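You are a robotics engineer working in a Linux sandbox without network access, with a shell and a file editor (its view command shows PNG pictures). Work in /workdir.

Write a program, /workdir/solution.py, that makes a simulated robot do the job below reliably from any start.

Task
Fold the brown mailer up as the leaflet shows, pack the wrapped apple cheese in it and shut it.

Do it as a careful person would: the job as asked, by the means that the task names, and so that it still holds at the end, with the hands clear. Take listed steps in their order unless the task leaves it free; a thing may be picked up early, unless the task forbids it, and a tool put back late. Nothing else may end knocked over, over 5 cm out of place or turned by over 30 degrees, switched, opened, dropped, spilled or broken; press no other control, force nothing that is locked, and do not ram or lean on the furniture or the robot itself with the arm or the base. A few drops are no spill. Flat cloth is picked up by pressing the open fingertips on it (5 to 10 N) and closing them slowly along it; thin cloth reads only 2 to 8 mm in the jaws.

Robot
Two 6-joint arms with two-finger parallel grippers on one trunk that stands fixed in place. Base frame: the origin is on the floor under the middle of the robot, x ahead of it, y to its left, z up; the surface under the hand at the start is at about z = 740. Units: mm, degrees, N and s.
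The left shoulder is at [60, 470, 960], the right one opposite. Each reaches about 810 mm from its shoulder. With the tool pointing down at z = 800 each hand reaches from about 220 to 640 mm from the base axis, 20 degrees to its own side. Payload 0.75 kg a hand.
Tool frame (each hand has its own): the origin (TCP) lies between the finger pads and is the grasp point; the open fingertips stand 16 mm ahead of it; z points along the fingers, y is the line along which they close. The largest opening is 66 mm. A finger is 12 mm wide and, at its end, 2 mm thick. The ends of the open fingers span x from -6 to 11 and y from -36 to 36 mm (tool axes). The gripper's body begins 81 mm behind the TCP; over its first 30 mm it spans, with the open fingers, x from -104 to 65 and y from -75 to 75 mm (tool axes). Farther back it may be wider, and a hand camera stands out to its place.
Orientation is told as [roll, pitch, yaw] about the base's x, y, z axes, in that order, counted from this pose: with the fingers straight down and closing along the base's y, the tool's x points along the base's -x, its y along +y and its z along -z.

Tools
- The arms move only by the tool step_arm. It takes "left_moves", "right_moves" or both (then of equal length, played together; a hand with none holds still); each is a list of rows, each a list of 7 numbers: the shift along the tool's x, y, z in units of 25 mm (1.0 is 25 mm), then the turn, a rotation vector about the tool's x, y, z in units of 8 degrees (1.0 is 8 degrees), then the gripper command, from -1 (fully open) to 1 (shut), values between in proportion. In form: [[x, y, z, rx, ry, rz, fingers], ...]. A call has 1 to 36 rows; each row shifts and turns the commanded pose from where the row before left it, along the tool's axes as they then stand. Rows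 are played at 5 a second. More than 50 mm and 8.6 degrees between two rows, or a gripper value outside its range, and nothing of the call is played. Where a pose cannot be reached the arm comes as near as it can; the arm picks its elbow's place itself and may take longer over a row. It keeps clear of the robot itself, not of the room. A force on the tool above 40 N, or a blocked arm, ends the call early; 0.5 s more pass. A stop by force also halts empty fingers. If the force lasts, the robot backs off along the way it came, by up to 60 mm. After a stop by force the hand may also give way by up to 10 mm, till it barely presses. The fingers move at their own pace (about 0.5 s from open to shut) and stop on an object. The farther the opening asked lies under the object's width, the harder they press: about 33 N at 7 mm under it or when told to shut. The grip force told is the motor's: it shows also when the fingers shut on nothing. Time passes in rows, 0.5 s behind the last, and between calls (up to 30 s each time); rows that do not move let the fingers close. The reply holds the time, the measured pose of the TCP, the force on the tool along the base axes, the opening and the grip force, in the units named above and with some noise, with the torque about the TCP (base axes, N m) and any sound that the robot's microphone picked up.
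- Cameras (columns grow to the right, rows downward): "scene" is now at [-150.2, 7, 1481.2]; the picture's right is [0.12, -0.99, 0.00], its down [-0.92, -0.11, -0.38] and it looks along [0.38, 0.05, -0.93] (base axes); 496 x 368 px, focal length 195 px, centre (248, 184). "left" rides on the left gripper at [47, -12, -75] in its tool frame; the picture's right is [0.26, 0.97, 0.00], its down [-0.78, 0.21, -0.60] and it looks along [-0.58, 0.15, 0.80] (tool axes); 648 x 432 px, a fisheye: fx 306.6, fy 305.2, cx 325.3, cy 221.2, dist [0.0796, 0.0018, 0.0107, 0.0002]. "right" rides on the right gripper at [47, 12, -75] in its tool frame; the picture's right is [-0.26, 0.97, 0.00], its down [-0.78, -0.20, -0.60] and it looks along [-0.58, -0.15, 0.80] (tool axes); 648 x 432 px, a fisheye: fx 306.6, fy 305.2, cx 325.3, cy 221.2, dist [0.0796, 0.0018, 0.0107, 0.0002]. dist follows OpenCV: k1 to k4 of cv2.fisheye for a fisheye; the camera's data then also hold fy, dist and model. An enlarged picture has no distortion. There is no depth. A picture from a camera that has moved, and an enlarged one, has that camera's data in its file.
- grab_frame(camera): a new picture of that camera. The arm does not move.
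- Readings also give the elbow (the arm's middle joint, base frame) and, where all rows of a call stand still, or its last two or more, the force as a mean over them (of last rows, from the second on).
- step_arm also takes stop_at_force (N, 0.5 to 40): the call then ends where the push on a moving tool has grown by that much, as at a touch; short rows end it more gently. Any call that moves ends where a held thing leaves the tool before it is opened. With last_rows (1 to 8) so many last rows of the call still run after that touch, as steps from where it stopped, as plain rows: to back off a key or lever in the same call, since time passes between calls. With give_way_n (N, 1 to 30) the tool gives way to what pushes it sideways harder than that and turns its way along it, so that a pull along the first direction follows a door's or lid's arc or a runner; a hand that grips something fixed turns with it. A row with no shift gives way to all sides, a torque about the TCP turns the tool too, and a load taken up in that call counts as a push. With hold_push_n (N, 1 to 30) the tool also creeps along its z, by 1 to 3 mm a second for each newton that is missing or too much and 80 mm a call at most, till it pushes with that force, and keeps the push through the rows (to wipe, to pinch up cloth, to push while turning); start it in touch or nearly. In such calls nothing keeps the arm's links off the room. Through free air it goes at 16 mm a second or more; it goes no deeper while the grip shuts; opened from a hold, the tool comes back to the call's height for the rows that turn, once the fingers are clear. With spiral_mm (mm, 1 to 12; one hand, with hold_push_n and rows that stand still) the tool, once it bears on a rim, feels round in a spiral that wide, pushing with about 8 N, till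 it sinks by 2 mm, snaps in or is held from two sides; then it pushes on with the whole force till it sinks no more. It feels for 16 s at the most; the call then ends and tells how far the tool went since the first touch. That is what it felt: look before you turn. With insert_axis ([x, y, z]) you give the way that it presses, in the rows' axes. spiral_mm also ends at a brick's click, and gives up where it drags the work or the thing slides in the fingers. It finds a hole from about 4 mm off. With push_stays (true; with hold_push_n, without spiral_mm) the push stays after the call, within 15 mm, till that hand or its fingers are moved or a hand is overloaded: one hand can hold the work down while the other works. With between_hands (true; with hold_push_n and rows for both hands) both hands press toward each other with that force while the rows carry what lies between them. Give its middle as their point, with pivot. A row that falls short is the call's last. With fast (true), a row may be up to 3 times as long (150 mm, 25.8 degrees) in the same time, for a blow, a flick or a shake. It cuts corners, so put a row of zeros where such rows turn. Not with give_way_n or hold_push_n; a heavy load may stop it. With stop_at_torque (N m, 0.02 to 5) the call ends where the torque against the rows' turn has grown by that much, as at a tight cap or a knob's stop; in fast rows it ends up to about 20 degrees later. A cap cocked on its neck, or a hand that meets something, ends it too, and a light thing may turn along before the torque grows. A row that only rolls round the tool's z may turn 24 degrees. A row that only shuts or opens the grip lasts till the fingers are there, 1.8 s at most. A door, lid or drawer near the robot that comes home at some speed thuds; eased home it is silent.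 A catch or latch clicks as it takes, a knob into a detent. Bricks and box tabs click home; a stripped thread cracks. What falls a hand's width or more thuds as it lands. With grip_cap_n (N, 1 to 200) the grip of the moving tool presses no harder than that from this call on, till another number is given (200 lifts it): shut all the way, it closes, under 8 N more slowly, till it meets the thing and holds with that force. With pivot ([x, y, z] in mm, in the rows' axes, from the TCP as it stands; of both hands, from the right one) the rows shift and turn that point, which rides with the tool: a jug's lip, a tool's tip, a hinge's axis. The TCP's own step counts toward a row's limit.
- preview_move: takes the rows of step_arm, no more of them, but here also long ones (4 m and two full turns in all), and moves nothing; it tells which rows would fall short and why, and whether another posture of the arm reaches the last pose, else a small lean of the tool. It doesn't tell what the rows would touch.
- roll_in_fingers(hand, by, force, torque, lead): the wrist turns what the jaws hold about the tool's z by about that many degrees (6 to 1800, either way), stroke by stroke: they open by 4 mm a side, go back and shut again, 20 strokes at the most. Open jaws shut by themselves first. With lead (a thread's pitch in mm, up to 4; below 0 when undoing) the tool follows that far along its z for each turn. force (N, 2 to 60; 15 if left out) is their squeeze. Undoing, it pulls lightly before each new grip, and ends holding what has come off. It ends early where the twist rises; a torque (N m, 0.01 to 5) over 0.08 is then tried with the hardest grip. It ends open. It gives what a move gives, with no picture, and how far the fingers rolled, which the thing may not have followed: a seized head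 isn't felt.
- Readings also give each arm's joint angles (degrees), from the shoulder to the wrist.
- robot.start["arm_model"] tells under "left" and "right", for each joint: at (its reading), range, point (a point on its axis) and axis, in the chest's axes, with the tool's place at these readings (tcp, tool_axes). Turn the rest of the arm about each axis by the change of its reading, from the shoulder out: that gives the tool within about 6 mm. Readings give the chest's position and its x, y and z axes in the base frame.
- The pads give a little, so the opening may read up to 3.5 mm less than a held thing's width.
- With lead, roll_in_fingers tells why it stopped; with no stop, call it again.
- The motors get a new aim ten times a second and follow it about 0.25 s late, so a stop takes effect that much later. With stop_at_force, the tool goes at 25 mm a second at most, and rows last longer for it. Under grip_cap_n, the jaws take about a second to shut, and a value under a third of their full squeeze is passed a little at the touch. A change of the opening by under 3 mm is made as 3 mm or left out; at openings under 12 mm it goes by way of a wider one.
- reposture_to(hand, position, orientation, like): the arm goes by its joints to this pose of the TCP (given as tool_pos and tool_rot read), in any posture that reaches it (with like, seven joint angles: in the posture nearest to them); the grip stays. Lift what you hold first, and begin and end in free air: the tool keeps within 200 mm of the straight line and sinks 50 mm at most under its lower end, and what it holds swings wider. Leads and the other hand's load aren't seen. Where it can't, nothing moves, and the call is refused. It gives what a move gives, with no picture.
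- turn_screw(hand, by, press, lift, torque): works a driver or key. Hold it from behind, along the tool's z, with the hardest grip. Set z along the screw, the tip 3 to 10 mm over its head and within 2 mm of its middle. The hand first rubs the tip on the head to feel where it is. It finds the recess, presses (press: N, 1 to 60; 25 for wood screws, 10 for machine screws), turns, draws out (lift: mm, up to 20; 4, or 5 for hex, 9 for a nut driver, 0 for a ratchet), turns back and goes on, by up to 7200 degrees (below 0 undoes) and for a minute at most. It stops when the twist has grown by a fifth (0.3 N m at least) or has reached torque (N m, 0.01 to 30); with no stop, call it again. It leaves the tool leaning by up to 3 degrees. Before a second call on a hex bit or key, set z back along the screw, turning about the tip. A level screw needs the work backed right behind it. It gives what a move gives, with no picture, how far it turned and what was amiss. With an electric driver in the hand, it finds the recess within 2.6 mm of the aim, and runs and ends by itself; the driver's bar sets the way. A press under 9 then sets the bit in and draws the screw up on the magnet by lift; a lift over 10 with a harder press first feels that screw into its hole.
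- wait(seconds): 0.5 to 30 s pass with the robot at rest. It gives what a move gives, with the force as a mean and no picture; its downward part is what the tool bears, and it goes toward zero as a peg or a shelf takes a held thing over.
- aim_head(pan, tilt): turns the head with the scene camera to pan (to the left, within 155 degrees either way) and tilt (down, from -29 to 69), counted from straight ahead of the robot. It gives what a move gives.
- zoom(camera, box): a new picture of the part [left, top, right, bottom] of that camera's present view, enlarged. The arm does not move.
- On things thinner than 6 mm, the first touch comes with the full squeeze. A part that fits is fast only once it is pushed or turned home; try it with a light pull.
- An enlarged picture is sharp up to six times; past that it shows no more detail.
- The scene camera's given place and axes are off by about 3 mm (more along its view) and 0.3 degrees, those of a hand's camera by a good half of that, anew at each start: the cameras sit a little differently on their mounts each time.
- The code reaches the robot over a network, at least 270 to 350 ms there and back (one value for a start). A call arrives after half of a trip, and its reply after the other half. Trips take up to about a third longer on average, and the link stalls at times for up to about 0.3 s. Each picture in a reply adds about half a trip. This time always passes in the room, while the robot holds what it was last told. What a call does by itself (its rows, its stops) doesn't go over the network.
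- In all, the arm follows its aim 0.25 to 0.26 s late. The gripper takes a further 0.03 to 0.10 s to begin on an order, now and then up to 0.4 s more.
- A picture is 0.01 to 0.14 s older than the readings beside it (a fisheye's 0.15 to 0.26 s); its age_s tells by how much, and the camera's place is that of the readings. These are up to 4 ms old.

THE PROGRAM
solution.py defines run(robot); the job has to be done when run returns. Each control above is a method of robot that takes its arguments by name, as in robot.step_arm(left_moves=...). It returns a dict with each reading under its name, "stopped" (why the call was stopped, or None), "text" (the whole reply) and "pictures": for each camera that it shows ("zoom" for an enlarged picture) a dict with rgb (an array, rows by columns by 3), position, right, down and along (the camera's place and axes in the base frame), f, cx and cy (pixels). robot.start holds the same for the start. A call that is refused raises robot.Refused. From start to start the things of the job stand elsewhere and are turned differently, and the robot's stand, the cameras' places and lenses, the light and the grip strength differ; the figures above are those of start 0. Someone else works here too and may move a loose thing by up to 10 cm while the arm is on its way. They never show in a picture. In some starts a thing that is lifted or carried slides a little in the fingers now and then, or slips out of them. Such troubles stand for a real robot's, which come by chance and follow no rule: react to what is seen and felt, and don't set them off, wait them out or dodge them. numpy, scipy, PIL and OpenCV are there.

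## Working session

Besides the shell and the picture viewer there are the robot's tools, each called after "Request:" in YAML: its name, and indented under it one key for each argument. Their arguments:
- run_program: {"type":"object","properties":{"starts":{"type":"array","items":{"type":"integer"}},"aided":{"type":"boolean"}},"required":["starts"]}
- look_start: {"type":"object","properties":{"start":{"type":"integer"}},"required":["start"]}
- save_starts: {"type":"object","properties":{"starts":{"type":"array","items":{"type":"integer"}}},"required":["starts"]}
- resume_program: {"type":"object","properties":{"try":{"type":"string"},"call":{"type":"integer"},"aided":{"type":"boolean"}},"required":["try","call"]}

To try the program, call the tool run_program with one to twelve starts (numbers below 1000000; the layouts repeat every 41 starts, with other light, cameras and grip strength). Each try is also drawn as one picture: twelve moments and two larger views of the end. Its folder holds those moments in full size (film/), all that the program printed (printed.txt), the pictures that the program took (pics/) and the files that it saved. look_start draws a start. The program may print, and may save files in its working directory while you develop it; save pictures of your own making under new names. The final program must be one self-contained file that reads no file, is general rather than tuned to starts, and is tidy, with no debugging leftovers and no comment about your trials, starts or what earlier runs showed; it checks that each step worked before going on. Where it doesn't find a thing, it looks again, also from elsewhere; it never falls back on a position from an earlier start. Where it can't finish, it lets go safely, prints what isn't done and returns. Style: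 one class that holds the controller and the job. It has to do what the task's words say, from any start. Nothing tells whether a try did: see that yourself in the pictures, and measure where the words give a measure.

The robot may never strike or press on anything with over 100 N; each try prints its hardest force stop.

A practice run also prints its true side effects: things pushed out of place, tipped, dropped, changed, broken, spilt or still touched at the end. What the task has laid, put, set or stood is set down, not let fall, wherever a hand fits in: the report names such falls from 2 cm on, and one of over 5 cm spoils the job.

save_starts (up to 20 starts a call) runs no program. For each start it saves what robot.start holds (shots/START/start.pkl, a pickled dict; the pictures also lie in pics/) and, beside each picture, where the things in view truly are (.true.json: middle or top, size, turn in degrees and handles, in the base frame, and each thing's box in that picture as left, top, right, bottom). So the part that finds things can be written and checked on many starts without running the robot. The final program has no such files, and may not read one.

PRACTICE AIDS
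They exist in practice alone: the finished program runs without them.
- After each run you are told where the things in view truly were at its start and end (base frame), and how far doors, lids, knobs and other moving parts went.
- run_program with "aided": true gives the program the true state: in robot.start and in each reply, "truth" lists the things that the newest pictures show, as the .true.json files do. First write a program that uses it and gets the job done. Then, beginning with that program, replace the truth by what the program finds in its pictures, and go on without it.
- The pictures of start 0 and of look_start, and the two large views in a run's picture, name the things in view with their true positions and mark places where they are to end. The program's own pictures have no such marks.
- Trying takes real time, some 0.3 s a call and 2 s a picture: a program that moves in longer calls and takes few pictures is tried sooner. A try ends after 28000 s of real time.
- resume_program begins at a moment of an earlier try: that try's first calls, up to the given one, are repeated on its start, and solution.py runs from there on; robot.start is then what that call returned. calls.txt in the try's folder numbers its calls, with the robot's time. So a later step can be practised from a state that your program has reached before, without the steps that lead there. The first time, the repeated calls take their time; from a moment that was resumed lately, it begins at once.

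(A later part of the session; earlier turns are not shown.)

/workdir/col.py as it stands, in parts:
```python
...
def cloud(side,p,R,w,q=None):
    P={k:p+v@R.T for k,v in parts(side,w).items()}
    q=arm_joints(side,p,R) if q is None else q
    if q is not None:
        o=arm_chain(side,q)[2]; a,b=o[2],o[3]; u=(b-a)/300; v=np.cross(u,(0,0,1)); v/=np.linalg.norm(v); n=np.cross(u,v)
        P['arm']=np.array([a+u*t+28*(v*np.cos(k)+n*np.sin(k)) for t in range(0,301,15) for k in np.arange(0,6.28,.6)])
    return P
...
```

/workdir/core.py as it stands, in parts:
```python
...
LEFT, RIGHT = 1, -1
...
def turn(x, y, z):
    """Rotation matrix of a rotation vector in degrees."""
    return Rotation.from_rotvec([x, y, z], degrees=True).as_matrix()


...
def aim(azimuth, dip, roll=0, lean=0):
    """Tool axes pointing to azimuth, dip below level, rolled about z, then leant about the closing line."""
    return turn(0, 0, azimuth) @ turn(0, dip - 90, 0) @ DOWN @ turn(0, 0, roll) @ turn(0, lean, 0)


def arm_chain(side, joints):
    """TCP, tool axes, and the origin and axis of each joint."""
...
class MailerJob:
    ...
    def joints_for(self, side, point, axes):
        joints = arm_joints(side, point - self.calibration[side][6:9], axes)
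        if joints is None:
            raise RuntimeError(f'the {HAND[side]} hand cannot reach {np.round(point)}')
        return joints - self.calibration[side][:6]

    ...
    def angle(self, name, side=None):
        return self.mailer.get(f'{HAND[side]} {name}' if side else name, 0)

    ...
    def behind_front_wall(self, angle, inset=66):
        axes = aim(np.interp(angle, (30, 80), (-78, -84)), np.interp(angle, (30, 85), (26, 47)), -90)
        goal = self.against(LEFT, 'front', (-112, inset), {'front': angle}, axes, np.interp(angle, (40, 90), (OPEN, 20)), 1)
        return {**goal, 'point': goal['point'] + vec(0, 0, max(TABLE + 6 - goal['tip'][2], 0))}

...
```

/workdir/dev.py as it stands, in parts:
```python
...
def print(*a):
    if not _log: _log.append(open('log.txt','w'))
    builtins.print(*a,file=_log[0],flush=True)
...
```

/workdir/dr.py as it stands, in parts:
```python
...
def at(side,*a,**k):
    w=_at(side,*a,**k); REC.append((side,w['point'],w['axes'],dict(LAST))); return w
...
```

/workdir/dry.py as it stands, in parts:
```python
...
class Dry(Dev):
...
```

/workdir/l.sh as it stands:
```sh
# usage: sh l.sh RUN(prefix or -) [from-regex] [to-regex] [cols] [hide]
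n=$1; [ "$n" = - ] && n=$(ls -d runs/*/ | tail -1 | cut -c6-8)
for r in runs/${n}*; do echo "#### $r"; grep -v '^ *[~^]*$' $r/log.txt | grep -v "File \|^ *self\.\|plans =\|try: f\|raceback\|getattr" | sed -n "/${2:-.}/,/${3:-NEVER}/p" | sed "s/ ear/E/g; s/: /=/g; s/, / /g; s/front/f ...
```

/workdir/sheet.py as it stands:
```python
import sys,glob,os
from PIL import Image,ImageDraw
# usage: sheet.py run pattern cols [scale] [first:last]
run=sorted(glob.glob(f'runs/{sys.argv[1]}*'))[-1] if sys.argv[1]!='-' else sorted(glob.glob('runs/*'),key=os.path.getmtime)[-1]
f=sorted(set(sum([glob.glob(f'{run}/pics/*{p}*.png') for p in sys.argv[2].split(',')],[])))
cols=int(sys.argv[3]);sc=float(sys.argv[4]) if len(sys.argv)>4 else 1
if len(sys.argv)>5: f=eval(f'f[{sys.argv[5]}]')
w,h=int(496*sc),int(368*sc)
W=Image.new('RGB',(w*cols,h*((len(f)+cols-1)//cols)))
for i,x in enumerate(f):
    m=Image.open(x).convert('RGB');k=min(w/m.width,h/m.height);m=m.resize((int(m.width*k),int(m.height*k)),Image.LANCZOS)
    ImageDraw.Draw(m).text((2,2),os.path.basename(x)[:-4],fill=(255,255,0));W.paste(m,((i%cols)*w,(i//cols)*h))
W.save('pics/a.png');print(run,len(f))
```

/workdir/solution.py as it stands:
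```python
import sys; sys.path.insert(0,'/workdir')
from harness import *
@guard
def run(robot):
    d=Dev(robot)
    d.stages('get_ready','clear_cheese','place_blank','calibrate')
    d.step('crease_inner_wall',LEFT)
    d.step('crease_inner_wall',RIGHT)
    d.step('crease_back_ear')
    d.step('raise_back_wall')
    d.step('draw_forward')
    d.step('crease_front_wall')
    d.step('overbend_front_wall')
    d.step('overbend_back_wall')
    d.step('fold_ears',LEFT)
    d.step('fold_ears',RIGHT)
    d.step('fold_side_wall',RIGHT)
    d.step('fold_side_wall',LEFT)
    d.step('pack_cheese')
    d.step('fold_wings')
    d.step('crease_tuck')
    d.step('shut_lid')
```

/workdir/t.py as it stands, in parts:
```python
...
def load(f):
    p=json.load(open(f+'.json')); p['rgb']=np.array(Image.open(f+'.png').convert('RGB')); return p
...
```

```bash
cd /workdir && sh l.sh 060_start0 . '== clear_cheese' 110; sh l.sh 060_start0 '>> fold_ears -1' | tail -12; python3 sheet.py 060_start0 zoom 5 0.55 -10:
```

```text
#### runs/060_start0
cheese 81.7 105 {'x'=352.9 'y'=-84.5 'heading'=-0.5}
== get_ready=call 8 t 9.9 372.4 346.2 16.8
sight right True [0.9 -1. -2.] [-1. -3.2 4.4] [0.7 0.1 0.1 -2.7 -0.4 -3.7 -1.6 -1.2 -0.8 0.3 0.2 0.1]
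hand 81 1.8
cheese 73.4 102 {'x'=590.8 'y'=-242.4 'heading'=0.3}
== clear_cheese=call 31 t 49.4 372.3 346.2 16.8
sight left True [0.1 -2.2 2.8] [2.6 3.1 -3.4] [0.7 0.4 -0.8 -1.3 3.8 -2.6 7.8 -4.4 1.8 -1. -0.6 -0.3]
43 l [42.3 27.3 5.5] err [-1.1 -0.1 -0.3] F [8.3 -0.1 6.8] w 0.0 [42.3 27.3 5.5] 25.4
44 l [28.7 -30.2 5.7] err [2.6 3. 0.2] F [-3.8 8.5 15.8] w 0.0 [28.7 -30.2 5.7] 25.8
45 l [11.2 -88.9 6.] err [2.7 4. 0.3] F [-2.8 8.2 13.9] w 0.0 [11.2 -88.9 6.] 25.4
46 l [-5.1 -147.1 6.] err [3.9 5.8 0.] F [-2.1 11.2 15.9] w 0.0 [-5.1 -147.1 6.] 25.7
47 l [-23.9 -209.9 6.8] err [4.1 2.5 0.7] F [-2.8 9.7 14.] w 0.0 [-23.9 -209.9 6.8] 25.7
48 l [-40.7 -267.2 6.8] err [4.6 5.1 0.] F [-3.8 10.9 13.9] w 0.0 [-40.7 -267.2 6.8] 25.8
sight left True [1.3 3.6 -0.7] [0.1 0.1 0.2] [0.6 -0.2 0.6 -1.3 3.1 -2.5 12.9 -5.5 3.5 -1.6 -1. -1.1]
sight right True [0.4 1.6 -0.5] [-0.1 -0.1 0.1] [0.8 -0. 0. -2.8 -0.1 -3.6 -0.5 -0.1 -3. 1.1 0.1 0.4]
65 l [43.7 104.9 6.8] err [0.8 -2.6 -0.5] F [-1.9 6.1 14.] w 0.0 [43.7 104.9 6.8] 25.5
65 r [-84.3 127.2 2.8] err [2.8 -1.3 0.4] F [8. 4.6 7.9] w 0.0 [-84.3 127.2 2.8] 25.5
sight left True [0.1 -0. -0.] [-0. 0. -0.] [0.6 -0.3 0.6 -1.2 3.2 -2.6 13.1 -5.4 2.6 -1.5 -0.7 -0.9]
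sight right True [0.1 -0.2 -0.] [-0.1 -0. 0.] [0.9 -0.1 -0. -2.9 -0. -3.4 -0. -0.5 -3.4 0.8 0.2 0.5]
82 l [14. 132.6 6.9] err [-2.2 0.2 -0.1] F [2. -5.3 7.2] w 0.0 [14. 132.6 6.9] 22.8
82 r [-27.2 127.6 2.1] err [0.9 -0.8 0.] F [8.5 5. 6.5] w 0.0 [-27.2 127.6 2.1] 26.1
== place_blank=call 87 t 119.9 303.4 34.2 2.2
sight left True [0.3 0.2 -0.3] [-0.1 -0. -0.] [0.6 -0.4 0.6 -1.2 3.2 -2.7 13.4 -5.5 1.8 -1.5 -0.7 -1.2]
sight right True [0.1 -0.1 -0.1] [0. -0.1 -0.] [0.9 0. 0. -3. -0.2 -3.5 -0.3 -0.6 -2.7 0.9 0.3 0.3]
sight left True [1.1 -0.5 -1.1] [0.1 -0.3 0.2] [0.3 -0.1 0.5 -1. 2.9 -3.2 11.8 -7.1 2.1 -1.7 1. -2.3]
sight right True [0.1 -0.4 0.2] [0.1 -0.2 -0.] [0.6 0.1 -0.1 -2.9 -0.2 -3.8 -2.3 -0.4 -2.7 0.8 0.9 0.5]
sight left True [1.8 1.3 0.2] [-0.2 -0.3 0.1] [0.1 0.1 0.2 -0.8 3.1 -3.5 11. -5.8 2.1 -1.5 0.4 -2.3]
sight right True [0.4 0.2 -0.4] [0.1 -0.1 -0.] [0.5 0.2 -0.3 -2.9 -0.1 -3.9 -2.9 -0.4 -3.2 0.7 0.7 -0.]
sight left True [0.8 0.2 0.3] [0. -0. 0.] [0.1 0. 0.3 -0.8 3. -3.5 11.9 -5.8 2.2 -0.6 0.2 -2.1]
sight right True [-0.1 0. 0.] [-0. 0. -0.] [0.5 0.2 -0.2 -2.9 -0.1 -3.9 -3. -0. -2.9 0.8 0.6 -0.]
sight left True [1.3 0.6 -0.7] [0. 0. 0.] [0.1 -0. 0.4 -0.8 3.1 -3.5 13.4 -5.7 1.5 0.5 -0.2 -2.6]
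sight right True [-0.2 0.5 0.5] [-0. -0. 0.] [0.5 0.3 -0.4 -2.9 -0.1 -3.8 -3.7 -0.3 -2. 0.7 0.3 0.1]
== calibrate=call 113 t 146.8 303.1 34.9 2.2
>> crease_in_wall 1
120 l [-3.3 170.4 3.5] err [-0.7 0. -0.4] F [4.4 -3.7 9.4] w 65.9 [-3.3 236.2 0.8] 0.4
121 l [-3.8 174.2 4.] err [-1.2 -0.6 0.2] F [1.7 -1.8 12.] w 56.9 [-4. 231.1 1.5] 8.3
122 l [-3.5 174.7 4.1] err [0.1 0.3 0.1] F [-4.1 5.5 21.9] w 56.6 [-3.9 230.9 11.] 7.9
123 l [-3.1 172.2 6.3] err [0.7 -1.8 2.3] F [-2.2 4.1 25.8] w 56.6 [-3.2 212.5 46.] 9.5
 ang 124 {Lin=47} [301.0 42.0 742.0] 2.0 0
 ang 129 {Lin=16} [301.0 42.0 742.0] 2.0 0
== crease_in_wall=call 130 t 179.0 302.6 37.4 2.3
>> crease_in_wall -1
134 r [-1.3 171.5 0.8] err [-0.3 0.7 -0.1] F [0.7 0.7 24.7] w 65.1 [-1.4 236.5 -1.8] 0.0
135 r [-1.4 173. 1.] err [-0.6 3.7 -0.] F [-1.2 2.2 19.9] w 55.8 [-1.4 228.7 -1.8] 9.1
136 r [-1.4 173. 1.1] err [-0. -0.1 0.] F [-5.2 -8.1 23.5] w 55.8 [-1.5 228.4 7.7] 8.9
137 r [-1.6 170.3 3.8] err [-0.4 2.6 2.8] F [-6. -9.3 24.8] w 55.8 [-1.6 209.8 43.2] 8.8
 ang 138 {Lin=16 Rin=48} [301.0 41.0 742.0] 2.0 0
 ang 143 {Lin=16 Rin=16} [302.0 43.0 742.0] 2.0 0
== crease_in_wall=call 144 t 208.0 303.2 38.2 2.1
>> crease_b_ear
151 l [89.2 90. 4.6] err [0. -1. -0.] F [-3.9 4.4 21.9] w 65.1 [89.1 155. 2.4] 0.1
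152 l [89.1 90.2 4.5] err [-0.1 -2.4 -0.] F [-3.2 3. 20.4] w 62.0 [88.9 152.1 2.5] 9.0
153 l [89.3 90.4 4.3] err [0.2 0. -0.3] F [-3.8 5.8 22.3] w 61.6 [89.1 151.5 11.8] 9.5
154 l [89.9 94.7 6.1] err [0.9 1.7 -1.] F [-4.1 7.5 21.5] w 54.2 [89.9 132.7 44.7] 9.1
 ang 155 {Lin=16 LbE=48 Rin=16} [302.0 43.0 742.0] 2.0 0
 ang 160 {Lin=16 LbE=19 Rin=16} [302.0 40.0 742.0] 2.0 0
== crease_b_ear=call 161 t 241.7 303.9 36.0 2.1
>> raise_b_wall
170 l [96.7 118.3 14.3] err [-0.2 -0.3 -0.9] F [-7.3 4.1 2.7] w 8.2 [96.7 113.2 20.7]
 ang 171 {Lin=16 LbE=34 Rin=16} [303.0 41.0 741.0] 2.0 0
172 l [96.3 116.2 16.5] err [-0.5 -0.4 -1.1] F [0.6 1.4 3.4] w 2.0 [96.3 115. 18.1]
 ang 173 {Lin=16 LbE=38 Rin=16} [303.0 41.0 741.0] 2.0 0
174 l [54.1 117.6 39.5] err [-0.3 1. -0.3] F [3.2 -1.6 3.] w 2.0 [52.6 116.3 39.9]
 ang 175 {Lin=16 LbE=39 Rin=16 b=76} [302.0 42.0 741.0] 2.0 0
 ang 182 {Lin=16 LbE=22 Rin=16 b=34} [303.0 43.0 742.0] 2.0 0
== raise_b_wall=call 183 t 285.8 304.2 38.4 2.2
>> draw_forward
192 l [36. 116.2 4.3] err [-5. 0.5 -0.7] F [-11. 7.2 16.5] w 0.0 [36. 116.2 4.3] 25.4
192 r [37.6 157.1 1.5] err [1.2 0.4 -0.4] F [-8.1 -2.5 16.8] w 0.0 [37.6 157.1 1.5] 25.3
193 l [81.1 96.4 4.1] err [-3.3 1.7 -0.2] F [-10.9 8.6 17.8] w 0.0 [81.1 96.4 4.1] 26.0
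193 r [76.5 177.7 1.8] err [2.1 0.6 0.4] F [-8.2 -2.9 12.9] w 0.0 [76.5 177.7 1.8] 25.8
 ang 197 {Lin=17 LbE=22 Rin=17 b=31} [380.0 9.0 742.0] 1.0 0
== draw_forward=call 198 t 307.4 381.2 4.5 1.3
>> crease_f_wall
205 l [-65.2 71.6 4.2] err [-0.3 0.4 -0.5] F [5. -7. 10.2] w 65.9 [-131. 71.7 1.4] 0.1
206 l [-70.6 73.2 4.2] err [-0.5 1.9 -0.2] F [2.8 -4.6 11.1] w 55.4 [-126. 73.4 2.] 8.9
207 l [-73.8 73.9 4.1] err [5.2 0.9 -1.2] F [0.7 -0.4 16.6] w 38.2 [-111.8 73.9 8.7] 0.4
 ang 211 {Lin=17 LbE=22 Rin=17 b=31} [377.0 8.0 741.0] 1.0 0
== crease_f_wall=call 212 t 338.2 378.5 3.6 0.9
>> overbend_f_wall
 ! 220 ["left hand out of reach approached as far as the arm can=row 12 (row 12=the arm would meet the robot's
STOP None
 ang 226 {Lin=17 LbE=22 Rin=17 b=28} [376.0 4.0 742.0] 2.0 0
== overbend_f_wall=call 227 t 363.9 377.3 -0.1 1.6
>> overbend_b_wall
235 l [-5.7 70.3 39.9] err [0.2 -1.6 1.7] F [6.6 -1.3 10.5] w 0.0 [-5.7 70.3 39.9]
 ang 236 {Lin=17 LbE=-42 Rin=17 b=152 Rtop=2 RbE=-44} [368.0 8.0 742.0] 5.0 0
 ang 242 {Lin=17 LbE=-20 Rin=17 b=91 RbE=-24} [368.0 8.0 742.0] 5.0 0
== overbend_b_wall=call 243 t 421.1 369.1 3.2 4.5
>> fold_ears 1
253 l [45.1 58.5 21.3] err [4.1 -0.2 1.1] F [-4.3 4.7 3.2] w 0.0 [45.1 58.5 21.3]
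 ang 254 {Lin=17 LbE=158 Rin=17 b=80 RbE=-24} [368.0 9.0 742.0] 5.0 0
 ! 257 ["left hand out of reach approached as far as the arm can=row 7 (row 7=the arm would meet the robot's b
STOP None
 ang 263 {Lin=17 LbE=91 Rin=17 b=80 RbE=-24} [363.0 0.0 742.0] 3.0 0
== fold_ears=call 264 t 463.4 364.2 -4.4 3.3
>> fold_ears -1
274 r [44.5 58.2 22.1] err [3.5 1. 1.8] F [-4.2 -4.9 4.8] w 0.0 [44.5 58.2 22.1]
 ang 275 {Lin=17 LbE=91 Rin=17 b=79 RbE=156} [362.0 1.0 742.0] 3.0 0
 ! 278 stopped in row 8 (right hand)=FORCE at 120 N 
STOP stopped in row 8 (right hand)=the force on the tool passed 
 ! 279 stopped in row 3 (right hand)=FORCE at 49 N 
e "solution.py" line 16 in run
 d.step('fold_ears',RIGHT)
 except Stopped as e=log('STOP',str(e)[:60]); s.recover()
 raise Stopped(reply['stopped'])
core.Stopped=stopped in row 3 (right hand)=FORCE at 49 N 
#### runs/060_start0
>> fold_ears -1
274 r [44.5 58.2 22.1] err [3.5 1. 1.8] F [-4.2 -4.9 4.8] w 0.0 [44.5 58.2 22.1]
 ang 275 {Lin=17 LbE=91 Rin=17 b=79 RbE=156} [362.0 1.0 742.0] 3.0 0
 ! 278 stopped in row 8 (right hand)=FORCE at 120 N 
STOP stopped in row 8 (right hand)=the force on the tool passed 
 ! 279 stopped in row 3 (right hand)=FORCE at 49 N 
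e "solution.py" line 16 in run
 d.step('fold_ears',RIGHT)
 except Stopped as e=log('STOP',str(e)[:60]); s.recover()
 raise Stopped(reply['stopped'])
core.Stopped=stopped in row 3 (right hand)=FORCE at 49 N 
runs/060_start0 10
```

View /workdir/runs/060_start0/film.png

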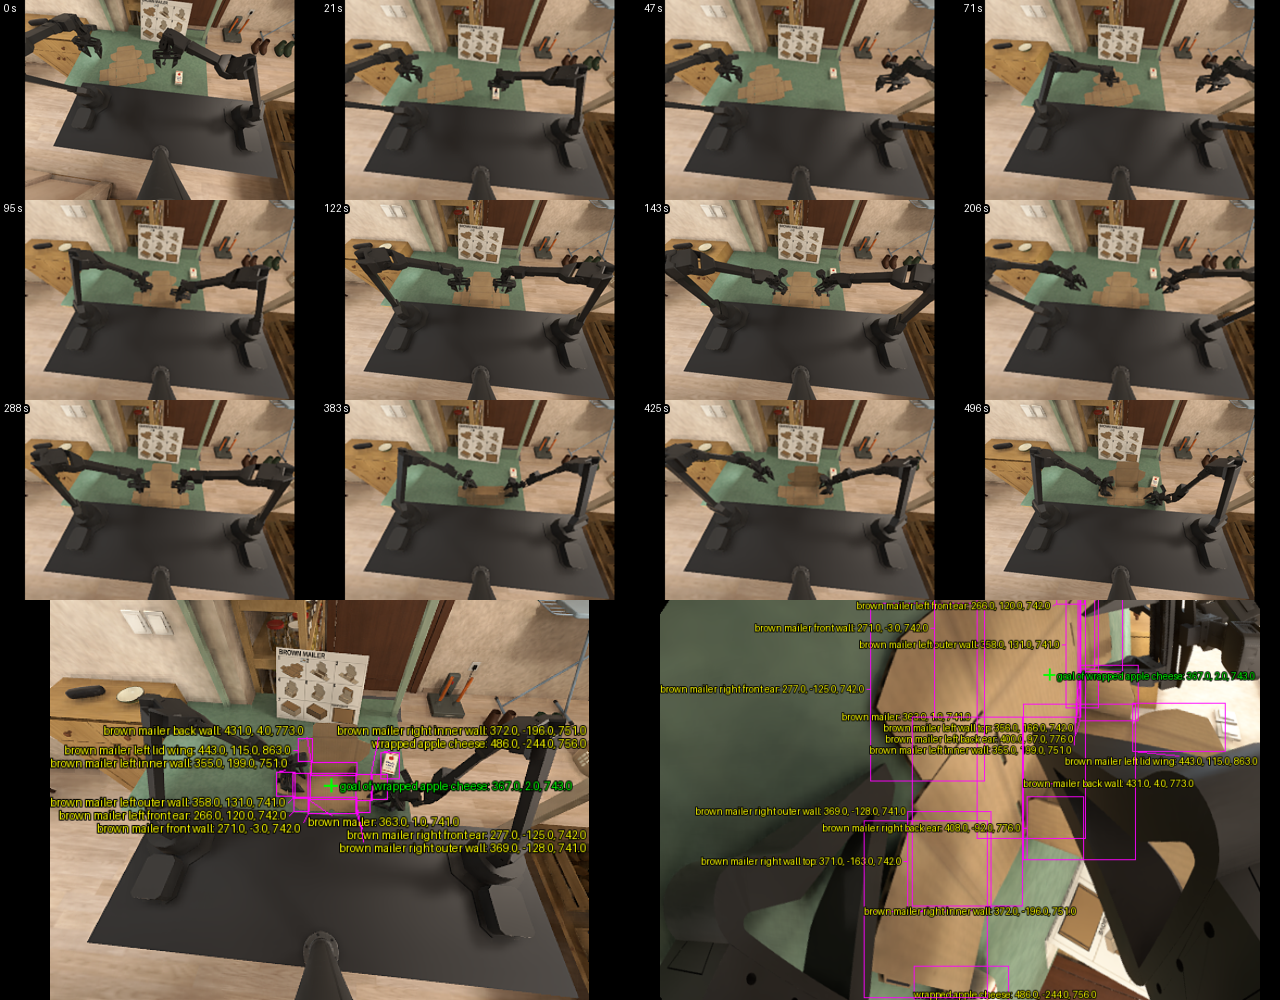

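```bash
cd /workdir && cat > t2.py <<'E'
from dry import *
import col
for run,n in (('060_start0',212),('060_start12',206),('060_start29',198),('029_start39',198)):
    d=Dry(39); sn=pickle.load(open(f'runs/{run}/snap{n}.pkl','rb')); d.calibration=sn['calibration']; d.mailer=sn['mailer']; d.cheese=sn['cheese']
    def low(goal):
        q=d.joints_for(LEFT,goal['point'],goal['axes']); P=col.cloud(LEFT,*arm_chain(LEFT,q)[:2],goal['opening'])
        k=min(P,key=lambda k:np.hypot(np.maximum(P[k][:,0]-180,0),np.maximum(abs(P[k][:,2]-814)-19,0)).min()); 
        return k,round(np.hypot(np.maximum(P[k][:,0]-180,0),np.maximum(abs(P[k][:,2]-814)-19,0)).min())
    f=d.angle('front')-12
    g=d.behind_front_wall(f,165)
    print(run,round(d.mailer['x']),'shift',(g['point']-arm_chain(LEFT,d.joints_for(LEFT,g['point'],g['axes']))[0]).round(),[low(d.behind_front_wall(*a)) for a in((f+25,200),(f,165),(f,115),(f+18,))],low(d.at(LEFT,(-70,71,4),turn(0,-7,0)@aim(-90,90),66,-1)),low(d.at(LEFT,(-70,71,4),aim(-90,90),66,1)))
E
python3 t2.py; sed -i 's/2))),4).items()/2))),4).items()/' dr.py; python3 - <<'E'
import json,glob
import numpy as np
for n in (0,12,39,29,18,20):
    t=json.load(open(f'/workdir/shots/{n}/pics/000_scene.true.json'))['things']
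    print(n,[ (x['name'],x.get('centre'),x.get('size')) for x in t if 'mailer' not in x['name']])
E
```

```text
060_start0 379 shift [ 11. -10.  11.] [('eye', 0), ('eye', 0), ('eye', 0), ('eye', 0)] ('rail', 62) ('rail', 8)
060_start12 382 shift [15. -6.  8.] [('eye', 4), ('eye', 0), ('eye', 0), ('eye', 0)] ('rail', 69) ('rail', 15)
0 [('wrapped apple cheese', [352.0, -80.0, 756.0], [55.0, 120.0, 32.0])]
12 [('wrapped apple cheese', [256.0, -131.0, 756.0], [55.0, 120.0, 32.0])]
39 [('wrapped apple cheese', [266.0, -230.0, 756.0], [55.0, 120.0, 32.0])]
29 [('wrapped apple cheese', [360.0, -72.0, 756.0], [55.0, 120.0, 32.0])]
18 [('wrapped apple cheese', [281.0, -85.0, 756.0], [55.0, 120.0, 32.0])]
20 [('wrapped apple cheese', [272.0, -133.0, 756.0], [55.0, 120.0, 32.0])]Traceback (most recent call last):
  File "/workdir/t2.py", line 4, in <module>
    d=Dry(39); sn=pickle.load(open(f'runs/{run}/snap{n}.pkl','rb')); d.calibration=sn['calibration']; d.mailer=sn['mailer']; d.cheese=sn['cheese']
                              ~~~~^^^^^^^^^^^^^^^^^^^^^^^^^^^^^^^^
FileNotFoundError: [Errno 2] No such file or directory: 'runs/060_start29/snap198.pkl'
```

```bash
cd /workdir && ls runs/060_start29/snap* | tr '\n' ' '; cat > t2.py <<'E'
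from dry import *
import col
for run,n in (('060_start0',212),('060_start12',206),('060_start29',215),('029_start39',198)):
    d=Dry(39); sn=pickle.load(open(f'runs/{run}/snap{n}.pkl','rb')); d.calibration=sn['calibration']; d.mailer=sn['mailer']; d.cheese=sn['cheese']
    def low(goal):
        q=d.joints_for(LEFT,goal['point'],goal['axes']); P=col.cloud(LEFT,*arm_chain(LEFT,q)[:2],goal['opening'])
        k=min(P,key=lambda k:P[k][:,0].min()); p=P[k][P[k][:,0].argmin()]
        return k,round(p[0]),round(p[2])
    f=d.angle('front')-12
    g=d.behind_front_wall(f,165)
    print(run,round(d.mailer['x']),'shift',(g['point']-arm_chain(LEFT,d.joints_for(LEFT,g['point'],g['axes']))[0]).round(),[low(d.behind_front_wall(*a)) for a in((f+25,200),(f,165),(f,115),(f+18,))],low(d.at(LEFT,(-70,71,4),aim(-90,90),66,1)))
E
python3 t2.py; grep -n "def behind_front_wall" -A4 core.py
```

```text
runs/060_start29/snap113.pkl runs/060_start29/snap128.pkl runs/060_start29/snap144.pkl runs/060_start29/snap161.pkl runs/060_start29/snap186.pkl runs/060_start29/snap201.pkl runs/060_start29/snap215.pkl runs/060_start29/snap234.pkl runs/060_start29/snap253.pkl runs/060_start29/snap30.pkl runs/060_start29/snap8.pkl runs/060_start29/snap87.pkl 060_start0 379 shift [ 11. -10.  11.] [('body', 169, 862), ('body', 170, 859), ('body', 171, 859), ('arm', 160, 1163)] ('arm', 137, 1156)
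060_start12 382 shift [15. -6.  8.] [('eye', 180, 846), ('eye', 174, 826), ('eye', 174, 826), ('arm', 160, 1173)] ('arm', 139, 1154)
060_start29 382 shift [-6. -3.  1.] [('eye', 192, 830), ('eye', 193, 827), ('arm', 193, 1168), ('arm', 174, 1162)] ('arm', 148, 1150)
029_start39 383 shift [  1. -10.   7.] [('eye', 190, 838), ('eye', 185, 820), ('eye', 186, 820), ('arm', 165, 1172)] ('arm', 144, 1153)
970:    def behind_front_wall(self, angle, inset=66):
971-        axes = aim(np.interp(angle, (30, 80), (-78, -84)), np.interp(angle, (30, 85), (26, 47)), -90)
972-        goal = self.against(LEFT, 'front', (-112, inset), {'front': angle}, axes, np.interp(angle, (40, 90), (OPEN, 20)), 1)
973-        return {**goal, 'point': goal['point'] + vec(0, 0, max(TABLE + 6 - goal['tip'][2], 0))}
974-
```

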